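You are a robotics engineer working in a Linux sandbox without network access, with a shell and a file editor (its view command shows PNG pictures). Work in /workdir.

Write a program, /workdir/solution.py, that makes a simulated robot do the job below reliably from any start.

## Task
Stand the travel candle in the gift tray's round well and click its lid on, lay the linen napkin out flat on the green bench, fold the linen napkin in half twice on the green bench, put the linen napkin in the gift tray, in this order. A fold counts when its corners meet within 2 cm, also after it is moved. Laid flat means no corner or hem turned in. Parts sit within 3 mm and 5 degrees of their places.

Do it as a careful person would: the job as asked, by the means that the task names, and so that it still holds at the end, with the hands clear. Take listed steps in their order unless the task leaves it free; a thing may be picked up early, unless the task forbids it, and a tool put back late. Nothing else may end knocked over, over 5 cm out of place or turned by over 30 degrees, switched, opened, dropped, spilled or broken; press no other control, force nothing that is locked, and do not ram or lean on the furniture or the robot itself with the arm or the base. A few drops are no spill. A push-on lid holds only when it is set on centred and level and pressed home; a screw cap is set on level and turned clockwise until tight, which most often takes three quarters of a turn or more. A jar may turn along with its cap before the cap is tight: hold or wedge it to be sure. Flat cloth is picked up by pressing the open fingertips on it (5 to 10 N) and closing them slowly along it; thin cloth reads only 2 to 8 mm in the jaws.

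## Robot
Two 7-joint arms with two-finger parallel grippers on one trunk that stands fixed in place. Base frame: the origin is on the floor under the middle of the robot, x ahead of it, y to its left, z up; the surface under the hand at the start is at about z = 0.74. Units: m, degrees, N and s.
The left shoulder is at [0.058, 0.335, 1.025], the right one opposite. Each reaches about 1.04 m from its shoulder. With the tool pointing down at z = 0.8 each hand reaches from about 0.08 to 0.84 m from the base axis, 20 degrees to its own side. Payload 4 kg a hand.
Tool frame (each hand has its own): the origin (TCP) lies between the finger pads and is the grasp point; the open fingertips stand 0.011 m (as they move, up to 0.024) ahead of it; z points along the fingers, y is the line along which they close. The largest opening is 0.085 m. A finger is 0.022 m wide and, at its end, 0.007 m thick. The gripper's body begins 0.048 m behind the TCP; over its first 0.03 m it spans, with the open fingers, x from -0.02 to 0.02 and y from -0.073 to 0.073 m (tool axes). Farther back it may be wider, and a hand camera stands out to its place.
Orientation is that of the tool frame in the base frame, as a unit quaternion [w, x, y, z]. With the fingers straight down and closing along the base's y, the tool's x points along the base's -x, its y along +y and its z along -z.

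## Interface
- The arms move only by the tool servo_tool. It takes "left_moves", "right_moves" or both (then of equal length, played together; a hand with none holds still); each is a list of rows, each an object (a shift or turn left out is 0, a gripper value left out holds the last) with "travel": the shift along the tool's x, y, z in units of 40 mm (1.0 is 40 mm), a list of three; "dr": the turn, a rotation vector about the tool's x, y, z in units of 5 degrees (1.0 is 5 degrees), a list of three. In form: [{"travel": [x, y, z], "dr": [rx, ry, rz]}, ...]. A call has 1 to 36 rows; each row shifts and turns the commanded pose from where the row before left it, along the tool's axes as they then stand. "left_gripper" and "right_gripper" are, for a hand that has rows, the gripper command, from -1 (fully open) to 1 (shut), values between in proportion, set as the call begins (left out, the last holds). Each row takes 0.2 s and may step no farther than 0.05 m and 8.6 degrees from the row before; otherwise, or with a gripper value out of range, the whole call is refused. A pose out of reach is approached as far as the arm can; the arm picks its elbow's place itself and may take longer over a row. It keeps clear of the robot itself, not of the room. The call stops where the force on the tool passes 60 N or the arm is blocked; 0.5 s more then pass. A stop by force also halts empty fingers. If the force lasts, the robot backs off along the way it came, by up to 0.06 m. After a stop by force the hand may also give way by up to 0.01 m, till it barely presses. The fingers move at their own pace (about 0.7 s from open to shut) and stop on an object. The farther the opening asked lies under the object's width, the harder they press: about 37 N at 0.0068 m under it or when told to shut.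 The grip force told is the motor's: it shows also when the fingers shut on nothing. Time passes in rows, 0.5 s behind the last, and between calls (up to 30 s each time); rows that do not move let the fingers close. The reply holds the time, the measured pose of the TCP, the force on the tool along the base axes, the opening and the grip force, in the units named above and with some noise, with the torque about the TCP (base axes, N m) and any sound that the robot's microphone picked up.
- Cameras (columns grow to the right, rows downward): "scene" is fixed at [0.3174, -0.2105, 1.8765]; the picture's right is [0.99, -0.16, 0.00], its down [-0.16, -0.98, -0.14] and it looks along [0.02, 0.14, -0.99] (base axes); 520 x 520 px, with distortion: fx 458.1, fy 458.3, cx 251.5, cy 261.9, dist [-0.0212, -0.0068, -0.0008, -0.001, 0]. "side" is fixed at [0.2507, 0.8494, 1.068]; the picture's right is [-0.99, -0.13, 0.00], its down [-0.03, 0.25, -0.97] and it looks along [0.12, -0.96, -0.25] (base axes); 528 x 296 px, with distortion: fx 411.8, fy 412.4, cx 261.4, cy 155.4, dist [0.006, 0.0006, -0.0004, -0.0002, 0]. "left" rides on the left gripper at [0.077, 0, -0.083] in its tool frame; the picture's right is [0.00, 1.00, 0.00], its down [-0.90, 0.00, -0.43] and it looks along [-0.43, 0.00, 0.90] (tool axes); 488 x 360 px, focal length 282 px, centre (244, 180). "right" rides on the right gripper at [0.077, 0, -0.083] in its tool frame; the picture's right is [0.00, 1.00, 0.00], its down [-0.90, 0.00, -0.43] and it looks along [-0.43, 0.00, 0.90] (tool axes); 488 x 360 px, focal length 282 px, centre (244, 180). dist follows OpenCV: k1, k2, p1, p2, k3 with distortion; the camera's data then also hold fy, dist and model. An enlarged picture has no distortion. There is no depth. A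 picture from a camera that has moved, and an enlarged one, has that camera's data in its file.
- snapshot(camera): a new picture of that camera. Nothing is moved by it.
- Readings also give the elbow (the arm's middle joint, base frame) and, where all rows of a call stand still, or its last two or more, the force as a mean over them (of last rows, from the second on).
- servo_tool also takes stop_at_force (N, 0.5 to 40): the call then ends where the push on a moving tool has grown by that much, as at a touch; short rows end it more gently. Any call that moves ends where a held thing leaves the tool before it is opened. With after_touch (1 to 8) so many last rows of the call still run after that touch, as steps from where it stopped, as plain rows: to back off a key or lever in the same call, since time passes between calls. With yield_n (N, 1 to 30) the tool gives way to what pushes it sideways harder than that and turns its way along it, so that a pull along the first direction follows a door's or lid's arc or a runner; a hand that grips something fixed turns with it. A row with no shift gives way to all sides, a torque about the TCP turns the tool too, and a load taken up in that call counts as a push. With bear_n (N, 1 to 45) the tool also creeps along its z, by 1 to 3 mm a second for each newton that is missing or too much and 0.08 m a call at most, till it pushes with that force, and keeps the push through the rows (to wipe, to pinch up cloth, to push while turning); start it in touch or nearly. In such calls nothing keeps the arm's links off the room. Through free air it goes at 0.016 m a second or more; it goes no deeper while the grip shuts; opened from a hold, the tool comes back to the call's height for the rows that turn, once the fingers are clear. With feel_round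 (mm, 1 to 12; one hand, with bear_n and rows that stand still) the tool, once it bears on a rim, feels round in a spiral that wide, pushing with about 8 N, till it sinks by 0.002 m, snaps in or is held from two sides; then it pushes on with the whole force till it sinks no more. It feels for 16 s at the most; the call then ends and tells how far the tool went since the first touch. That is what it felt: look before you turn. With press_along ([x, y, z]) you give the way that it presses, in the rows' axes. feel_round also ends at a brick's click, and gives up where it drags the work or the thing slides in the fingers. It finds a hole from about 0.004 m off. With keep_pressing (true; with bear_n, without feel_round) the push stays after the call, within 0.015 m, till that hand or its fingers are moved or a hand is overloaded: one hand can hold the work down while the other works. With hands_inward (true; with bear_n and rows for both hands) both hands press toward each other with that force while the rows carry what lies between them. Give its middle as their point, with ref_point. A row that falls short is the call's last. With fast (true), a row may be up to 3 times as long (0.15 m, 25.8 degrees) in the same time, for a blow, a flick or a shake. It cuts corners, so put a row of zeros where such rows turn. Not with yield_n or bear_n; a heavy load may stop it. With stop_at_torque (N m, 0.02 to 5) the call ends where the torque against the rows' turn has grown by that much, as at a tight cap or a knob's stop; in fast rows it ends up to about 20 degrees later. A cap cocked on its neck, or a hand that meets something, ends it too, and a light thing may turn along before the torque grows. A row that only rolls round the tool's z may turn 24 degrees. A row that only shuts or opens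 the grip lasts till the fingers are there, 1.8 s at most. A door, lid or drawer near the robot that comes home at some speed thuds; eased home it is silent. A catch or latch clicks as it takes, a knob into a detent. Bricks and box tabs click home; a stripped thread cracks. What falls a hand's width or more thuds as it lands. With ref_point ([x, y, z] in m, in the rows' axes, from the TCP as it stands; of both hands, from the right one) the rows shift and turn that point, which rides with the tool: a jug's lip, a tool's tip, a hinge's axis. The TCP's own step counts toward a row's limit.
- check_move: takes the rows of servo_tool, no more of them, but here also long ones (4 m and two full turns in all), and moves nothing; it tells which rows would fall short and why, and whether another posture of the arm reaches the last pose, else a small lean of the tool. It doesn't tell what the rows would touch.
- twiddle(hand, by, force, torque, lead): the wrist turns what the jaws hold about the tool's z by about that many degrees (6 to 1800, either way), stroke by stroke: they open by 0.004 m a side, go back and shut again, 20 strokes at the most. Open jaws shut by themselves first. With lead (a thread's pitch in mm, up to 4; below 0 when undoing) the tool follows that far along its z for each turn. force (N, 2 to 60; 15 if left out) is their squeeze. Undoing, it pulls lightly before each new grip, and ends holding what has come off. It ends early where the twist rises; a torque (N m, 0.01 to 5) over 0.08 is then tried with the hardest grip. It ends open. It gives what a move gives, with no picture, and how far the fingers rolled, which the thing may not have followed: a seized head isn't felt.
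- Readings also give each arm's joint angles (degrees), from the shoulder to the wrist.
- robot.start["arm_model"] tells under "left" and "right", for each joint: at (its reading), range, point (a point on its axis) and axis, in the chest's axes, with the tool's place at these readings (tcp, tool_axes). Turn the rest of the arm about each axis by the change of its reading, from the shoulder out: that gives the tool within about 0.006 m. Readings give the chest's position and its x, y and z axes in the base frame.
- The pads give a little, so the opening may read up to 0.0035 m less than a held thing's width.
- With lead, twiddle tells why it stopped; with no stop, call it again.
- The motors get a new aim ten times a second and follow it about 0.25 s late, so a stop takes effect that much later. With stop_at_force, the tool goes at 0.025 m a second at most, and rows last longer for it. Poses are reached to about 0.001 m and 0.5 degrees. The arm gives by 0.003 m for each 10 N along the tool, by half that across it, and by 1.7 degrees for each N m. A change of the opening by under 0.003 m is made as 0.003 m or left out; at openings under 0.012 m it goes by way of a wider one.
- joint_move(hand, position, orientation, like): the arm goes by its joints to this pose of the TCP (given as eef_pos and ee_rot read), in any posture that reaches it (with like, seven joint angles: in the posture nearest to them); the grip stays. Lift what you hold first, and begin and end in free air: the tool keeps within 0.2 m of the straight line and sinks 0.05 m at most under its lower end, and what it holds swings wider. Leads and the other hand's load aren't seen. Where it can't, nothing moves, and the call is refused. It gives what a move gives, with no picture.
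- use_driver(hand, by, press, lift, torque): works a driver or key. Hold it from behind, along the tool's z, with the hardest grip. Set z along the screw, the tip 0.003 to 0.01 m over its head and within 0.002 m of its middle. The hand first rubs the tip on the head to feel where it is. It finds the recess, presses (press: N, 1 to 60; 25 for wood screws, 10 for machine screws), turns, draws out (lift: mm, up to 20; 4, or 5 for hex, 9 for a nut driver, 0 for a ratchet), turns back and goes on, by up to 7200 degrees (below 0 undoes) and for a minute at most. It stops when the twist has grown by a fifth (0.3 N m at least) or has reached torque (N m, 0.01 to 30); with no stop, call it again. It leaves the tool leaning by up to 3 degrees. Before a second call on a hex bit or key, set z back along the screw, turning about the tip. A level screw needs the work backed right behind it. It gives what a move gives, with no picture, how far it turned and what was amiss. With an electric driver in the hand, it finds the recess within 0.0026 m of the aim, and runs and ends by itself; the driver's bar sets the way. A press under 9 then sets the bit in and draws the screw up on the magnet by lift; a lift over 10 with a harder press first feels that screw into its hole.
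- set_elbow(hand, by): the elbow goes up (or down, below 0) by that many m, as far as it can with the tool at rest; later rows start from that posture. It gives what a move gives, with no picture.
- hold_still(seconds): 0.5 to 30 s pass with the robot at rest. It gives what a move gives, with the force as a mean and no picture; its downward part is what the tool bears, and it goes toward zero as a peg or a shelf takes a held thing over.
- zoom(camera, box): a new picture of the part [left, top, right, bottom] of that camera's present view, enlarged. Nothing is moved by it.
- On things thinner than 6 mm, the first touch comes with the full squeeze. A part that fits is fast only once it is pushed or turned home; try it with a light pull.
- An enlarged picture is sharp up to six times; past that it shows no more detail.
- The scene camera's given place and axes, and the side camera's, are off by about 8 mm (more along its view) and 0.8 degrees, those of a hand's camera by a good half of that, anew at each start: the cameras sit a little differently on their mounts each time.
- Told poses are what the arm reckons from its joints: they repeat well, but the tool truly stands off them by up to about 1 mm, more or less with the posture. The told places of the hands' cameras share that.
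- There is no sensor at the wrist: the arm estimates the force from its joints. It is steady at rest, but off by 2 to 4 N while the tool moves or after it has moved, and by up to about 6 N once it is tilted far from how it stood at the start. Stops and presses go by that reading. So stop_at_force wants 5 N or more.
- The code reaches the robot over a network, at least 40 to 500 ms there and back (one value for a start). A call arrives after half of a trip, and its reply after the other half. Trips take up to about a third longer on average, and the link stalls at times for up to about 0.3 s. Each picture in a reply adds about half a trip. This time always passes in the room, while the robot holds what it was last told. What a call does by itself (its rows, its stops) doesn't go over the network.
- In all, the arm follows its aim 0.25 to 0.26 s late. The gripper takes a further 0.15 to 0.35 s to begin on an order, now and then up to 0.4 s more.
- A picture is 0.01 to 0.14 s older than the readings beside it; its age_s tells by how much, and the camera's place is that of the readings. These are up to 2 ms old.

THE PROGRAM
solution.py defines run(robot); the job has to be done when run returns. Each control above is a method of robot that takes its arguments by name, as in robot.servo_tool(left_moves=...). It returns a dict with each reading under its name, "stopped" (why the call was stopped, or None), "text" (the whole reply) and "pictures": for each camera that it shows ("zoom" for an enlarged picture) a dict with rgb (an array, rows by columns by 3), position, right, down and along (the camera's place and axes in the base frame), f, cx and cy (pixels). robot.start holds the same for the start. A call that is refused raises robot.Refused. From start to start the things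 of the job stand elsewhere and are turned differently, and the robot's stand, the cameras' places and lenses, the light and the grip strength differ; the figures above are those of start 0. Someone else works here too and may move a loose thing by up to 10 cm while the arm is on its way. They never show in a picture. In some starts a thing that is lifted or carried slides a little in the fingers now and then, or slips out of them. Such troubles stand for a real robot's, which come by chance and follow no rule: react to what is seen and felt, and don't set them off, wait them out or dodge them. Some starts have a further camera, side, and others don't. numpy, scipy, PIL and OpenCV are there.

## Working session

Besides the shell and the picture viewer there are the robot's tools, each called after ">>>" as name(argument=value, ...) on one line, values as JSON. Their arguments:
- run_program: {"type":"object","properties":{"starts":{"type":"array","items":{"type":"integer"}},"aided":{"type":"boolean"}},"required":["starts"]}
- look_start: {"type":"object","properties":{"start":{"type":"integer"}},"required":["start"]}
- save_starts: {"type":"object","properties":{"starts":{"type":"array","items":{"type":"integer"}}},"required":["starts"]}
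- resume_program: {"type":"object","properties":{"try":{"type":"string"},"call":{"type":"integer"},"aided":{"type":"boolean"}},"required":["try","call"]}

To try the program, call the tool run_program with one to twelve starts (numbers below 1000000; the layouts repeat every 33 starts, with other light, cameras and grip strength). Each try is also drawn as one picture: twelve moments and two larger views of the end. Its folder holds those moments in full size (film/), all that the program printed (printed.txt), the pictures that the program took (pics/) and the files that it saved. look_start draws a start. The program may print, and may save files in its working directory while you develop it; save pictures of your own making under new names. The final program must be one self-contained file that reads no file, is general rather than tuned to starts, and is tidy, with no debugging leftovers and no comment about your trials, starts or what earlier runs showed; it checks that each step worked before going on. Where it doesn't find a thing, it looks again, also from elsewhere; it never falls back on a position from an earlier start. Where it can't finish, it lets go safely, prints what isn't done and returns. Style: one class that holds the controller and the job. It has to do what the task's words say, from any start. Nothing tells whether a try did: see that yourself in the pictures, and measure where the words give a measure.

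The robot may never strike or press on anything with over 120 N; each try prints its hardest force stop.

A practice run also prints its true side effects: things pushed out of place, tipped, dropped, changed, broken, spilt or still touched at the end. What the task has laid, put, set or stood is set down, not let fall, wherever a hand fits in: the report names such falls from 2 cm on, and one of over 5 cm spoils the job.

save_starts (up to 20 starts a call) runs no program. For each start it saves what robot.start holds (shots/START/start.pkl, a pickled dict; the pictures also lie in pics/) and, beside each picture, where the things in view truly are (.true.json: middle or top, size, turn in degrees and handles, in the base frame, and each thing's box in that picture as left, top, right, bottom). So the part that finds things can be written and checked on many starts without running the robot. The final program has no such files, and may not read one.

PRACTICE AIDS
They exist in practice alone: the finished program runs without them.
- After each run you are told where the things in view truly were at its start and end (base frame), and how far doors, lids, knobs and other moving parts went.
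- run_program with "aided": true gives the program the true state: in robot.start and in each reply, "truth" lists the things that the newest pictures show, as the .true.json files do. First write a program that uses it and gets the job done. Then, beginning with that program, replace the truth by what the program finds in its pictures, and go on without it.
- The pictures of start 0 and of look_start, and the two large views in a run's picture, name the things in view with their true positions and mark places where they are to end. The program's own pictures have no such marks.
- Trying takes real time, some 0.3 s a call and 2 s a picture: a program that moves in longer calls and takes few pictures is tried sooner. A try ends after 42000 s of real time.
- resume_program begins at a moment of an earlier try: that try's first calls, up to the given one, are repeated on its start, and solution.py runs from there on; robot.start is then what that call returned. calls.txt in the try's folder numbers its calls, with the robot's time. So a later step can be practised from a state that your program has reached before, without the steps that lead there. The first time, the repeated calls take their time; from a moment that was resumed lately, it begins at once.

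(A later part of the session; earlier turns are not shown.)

View /tmp/steps029_0.png

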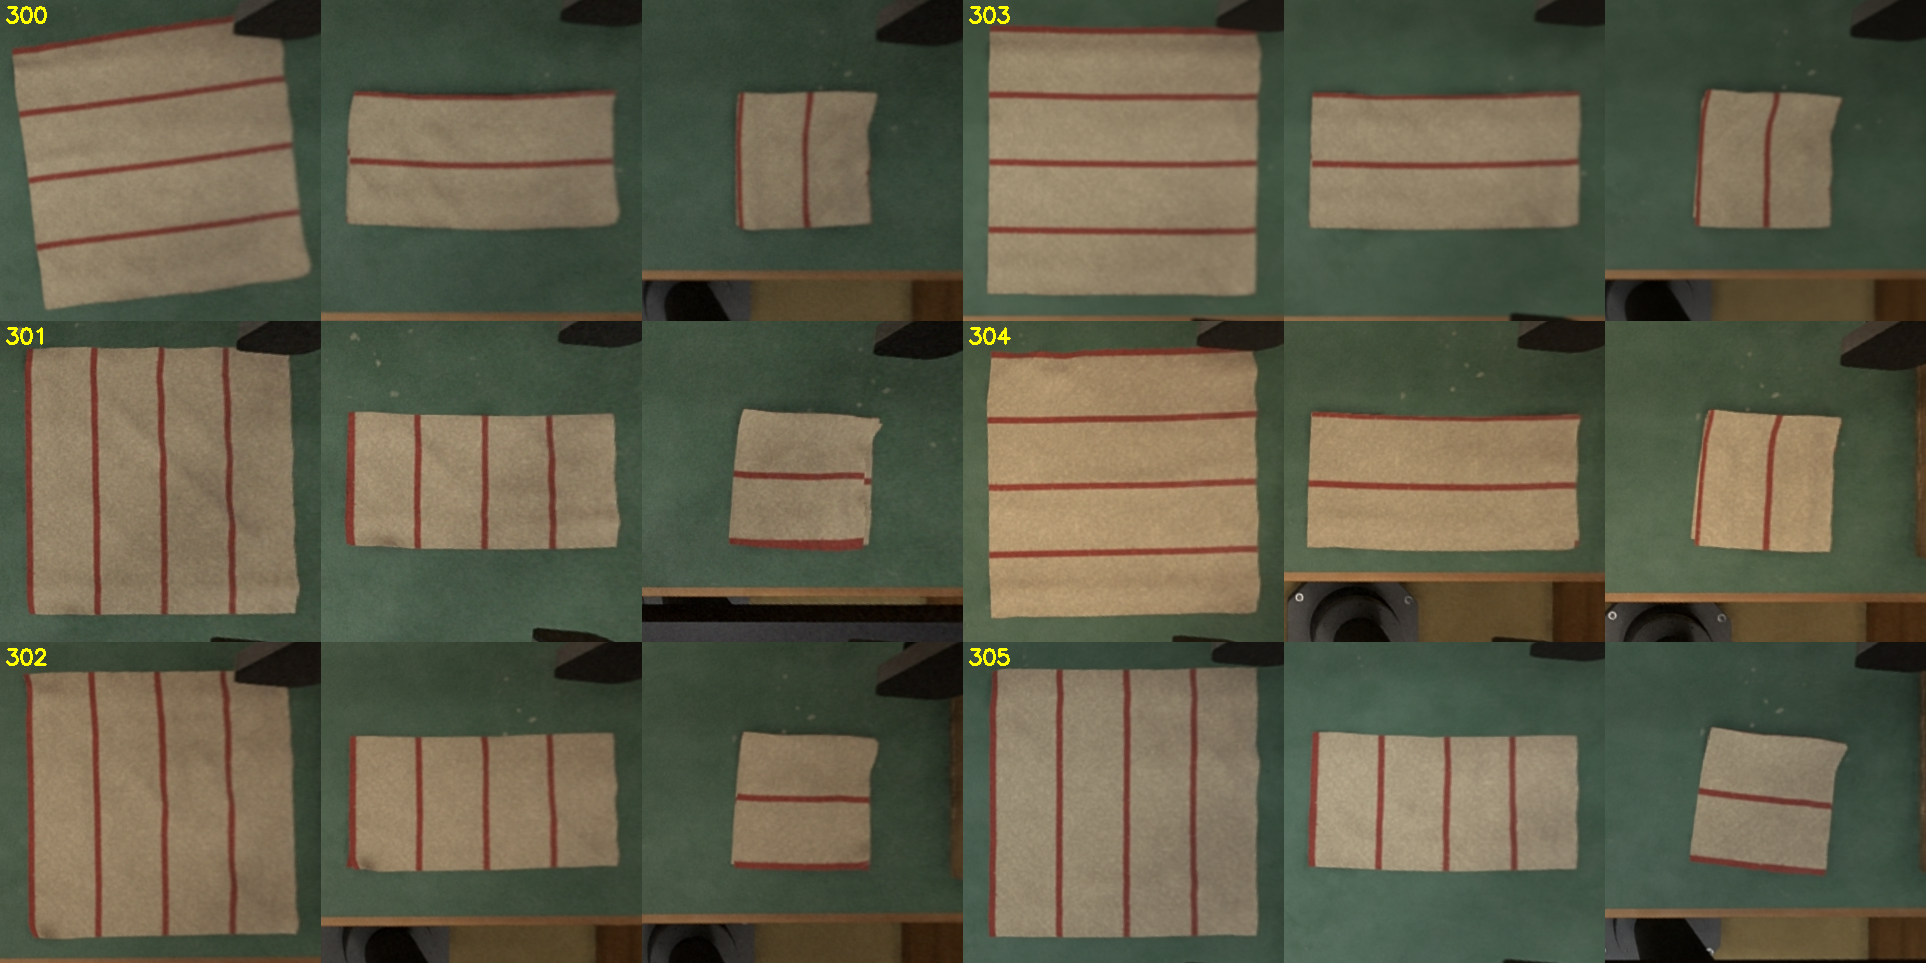

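View /tmp/steps029_1.png

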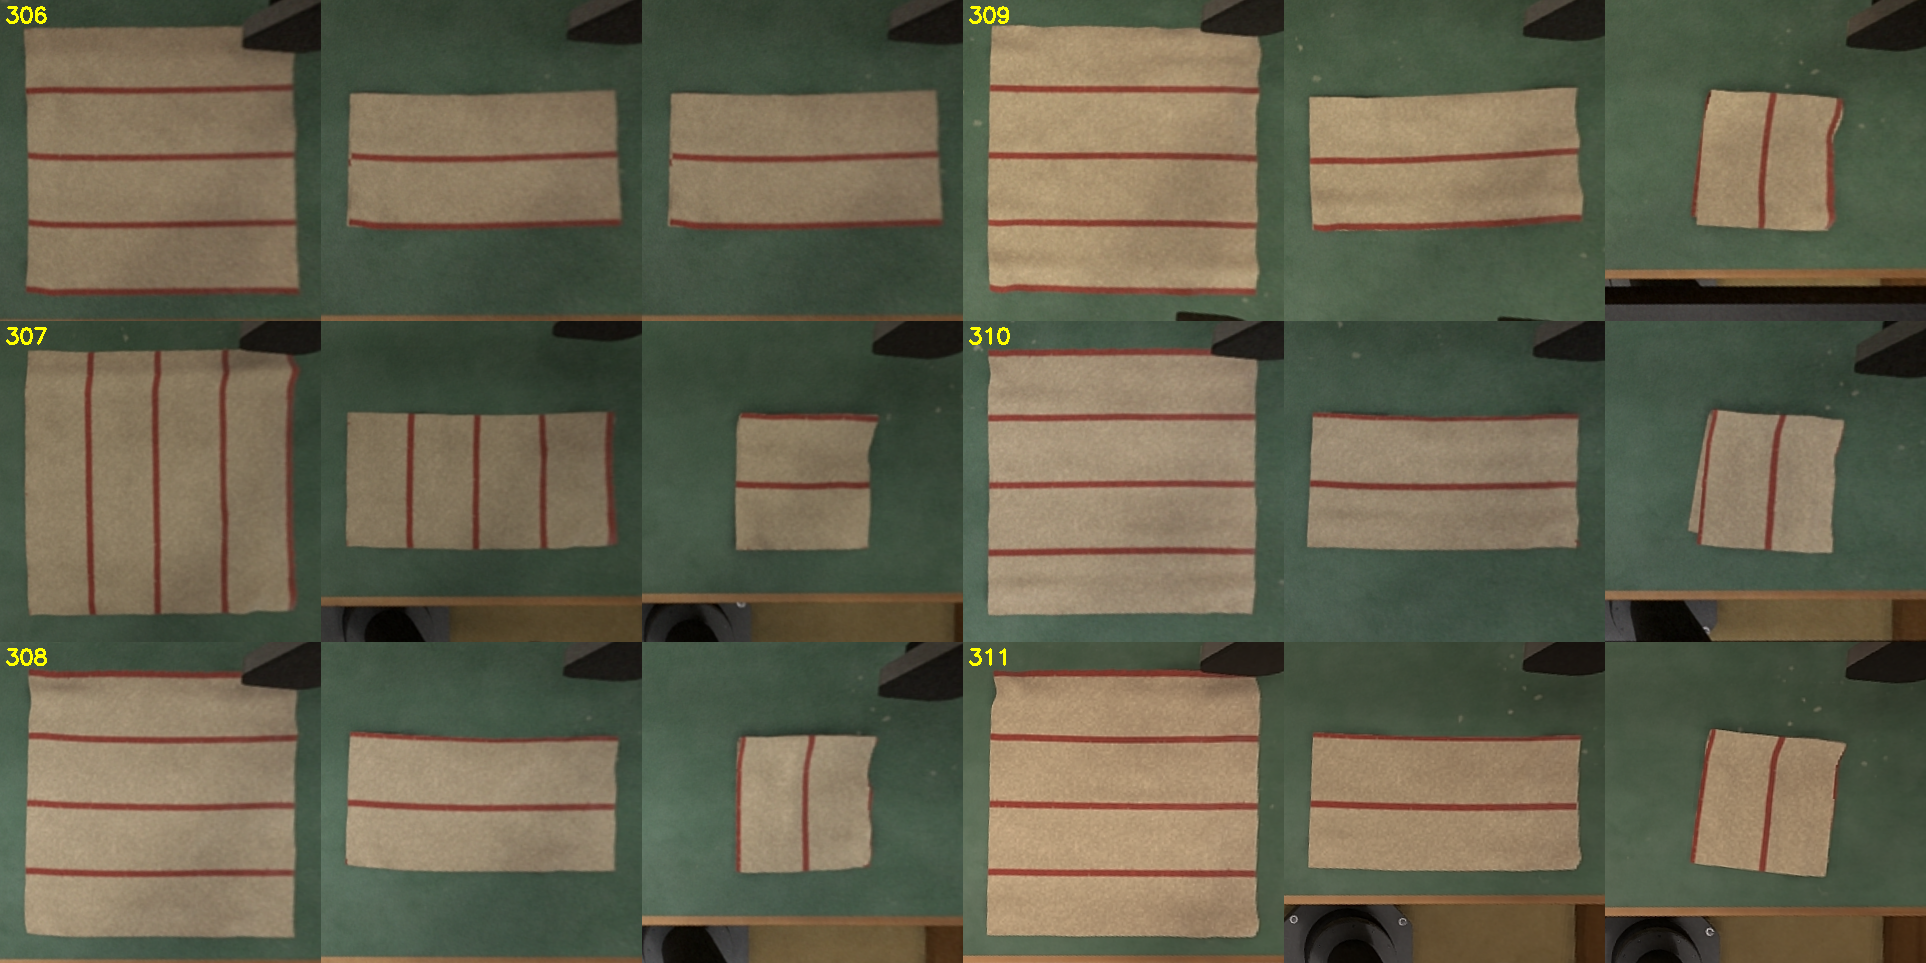

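```bash
cd /workdir; ls runs/029_start306/pics | grep png | sort -n | tail -16 | tr '\n' ' '; ls runs/029_start306/film; tail -75 runs/029_start306/calls.txt | tr '\n' ';'
```

```text
459_left.png 460_right.png 485_left.png 486_right.png 498_left.png 499_right.png 516_left.png 517_right.png 544_left.png 546_right.png 549_right.png 551_right.png 573_right.png 575_right.png 577_right.png 580_right.png 00_0s.png
01_45s.png
02_81s.png
03_117s.png
04_179s.png
05_262s.png
06_409s.png
07_568s.png
08_741s.png
09_871s.png
10_1017s.png
11_1152s.png
448 974.4 s servo_tool;449 979.9 s servo_tool;450 981.5 s servo_tool;451 982.7 s servo_tool;452 984.8 s servo_tool;453 987.4 s servo_tool;454 993.3 s servo_tool;455 994.9 s servo_tool;456 996.8 s servo_tool;457 998.5 s joint_move;458 1000.1 s joint_move;459 1002.2 s servo_tool;460 1002.3 s snapshot;461 1002.4 s snapshot;462 1007.5 s joint_move;463 1011.7 s joint_move;464 1013.8 s servo_tool;465 1014.7 s servo_tool;466 1015.5 s servo_tool;467 1017.2 s servo_tool;468 1020.2 s servo_tool;469 1021.4 s servo_tool;470 1023.3 s servo_tool;471 1024.5 s servo_tool;472 1027.9 s servo_tool;473 1033.4 s servo_tool;474 1039.0 s servo_tool;475 1040.4 s servo_tool;476 1041.5 s servo_tool;477 1043.3 s servo_tool;478 1045.8 s servo_tool;479 1047.6 s servo_tool;480 1051.2 s servo_tool;481 1056.4 s servo_tool;482 1058.2 s servo_tool;483 1059.5 s servo_tool;484 1062.3 s joint_move;485 1069.4 s joint_move;486 1070.7 s servo_tool;487 1070.8 s snapshot;488 1070.8 s snapshot;489 1077.9 s joint_move;490 1089.4 s joint_move;491 1089.5 s snapshot;492 1095.1 s joint_move;493 1095.2 s snapshot;494 1098.5 s joint_move;495 1100.0 s servo_tool;496 1100.9 s servo_tool;497 1101.9 s servo_tool;498 1103.8 s servo_tool;499 1104.8 s servo_tool;500 1106.2 s servo_tool;501 1107.7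 s servo_tool;502 1109.2 s servo_tool;503 1114.7 s servo_tool;504 1116.1 s servo_tool;505 1118.0 s servo_tool;506 1122.2 s servo_tool;507 1125.3 s servo_tool;508 1126.9 s servo_tool;509 1128.3 s servo_tool;510 1129.8 s servo_tool;511 1131.0 s servo_tool;512 1133.5 s joint_move;513 1134.8 s servo_tool;514 1134.8 s snapshot;515 1138.9 s joint_move;516 1138.9 s snapshot;517 1146.7 s joint_move;518 1146.8 s snapshot;519 1149.7 s joint_move;520 1151.0 s servo_tool;521 1151.0 s snapshot;522 1151.8 s servo_tool;
```

```bash
cd /workdir; sed -i 's/n2==n+1/n2-n<=2/' /tmp/check029.py; python3 /tmp/check029.py; python3 -c "
from PIL import Image
import numpy as np
Image.fromarray(np.hstack([np.array(Image.open('runs/029_start306/pics/'+f).convert('RGB')) for f in ('544_left.png','546_right.png','573_right.png')])).save('/tmp/p306.png')"
```

```text
300 ...01....001....01.001..........0012.....012 338x343 h10 | 175x338 h10 | 170x173 h8
301 ..........012...........012 339x339 h8 | 172x342 h8 | 174x175 h12
302 ........00012 336x339 h12 | 170x339 h7 | 171x174 h8
303 ...0012 339x340 h5 | 174x339 h7 | 172x174 h9
304 ......012 338x340 h9 | 174x341 h8 | 174x174 h11
305 ...0012 339x340 h9 | 173x340 h9 | 170x173 h7
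306 ....001......0..0012 340x340 h9 | 173x338 h8 | 172x172 h8
307 .......012 335x338 h8 | 173x340 h8 | 168x173 h6
308 .....012 338x340 h8 | 174x338 h8 | 173x173 h11
309 ......01....001......001...........012 337x340 h7 | 172x338 h7 | 173x175 h13
310 .....001.....................001110012 335x339 h7 | 172x342 h6 | 173x178 h14
311 .....0012 337x338 h9 | 173x339 h8 | 171x174 h9
```

View /tmp/p306.png

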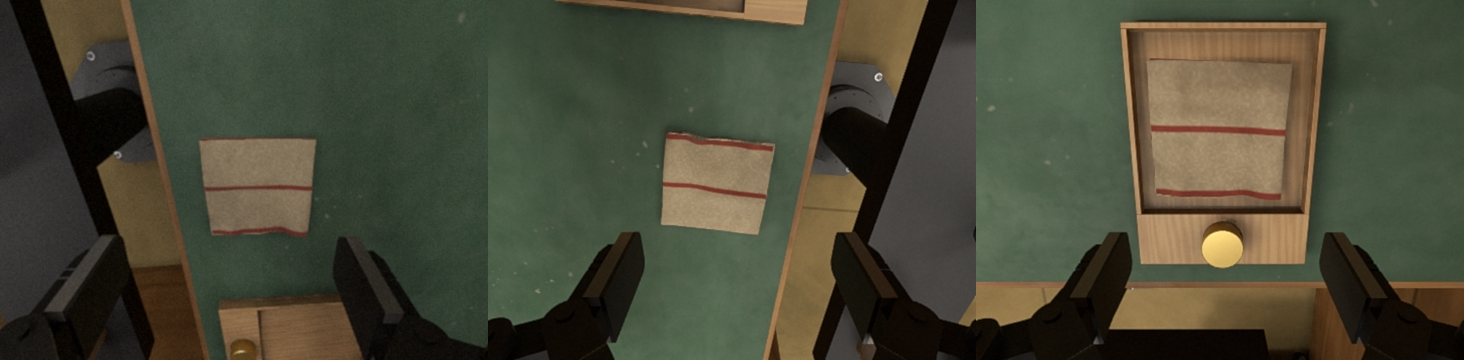

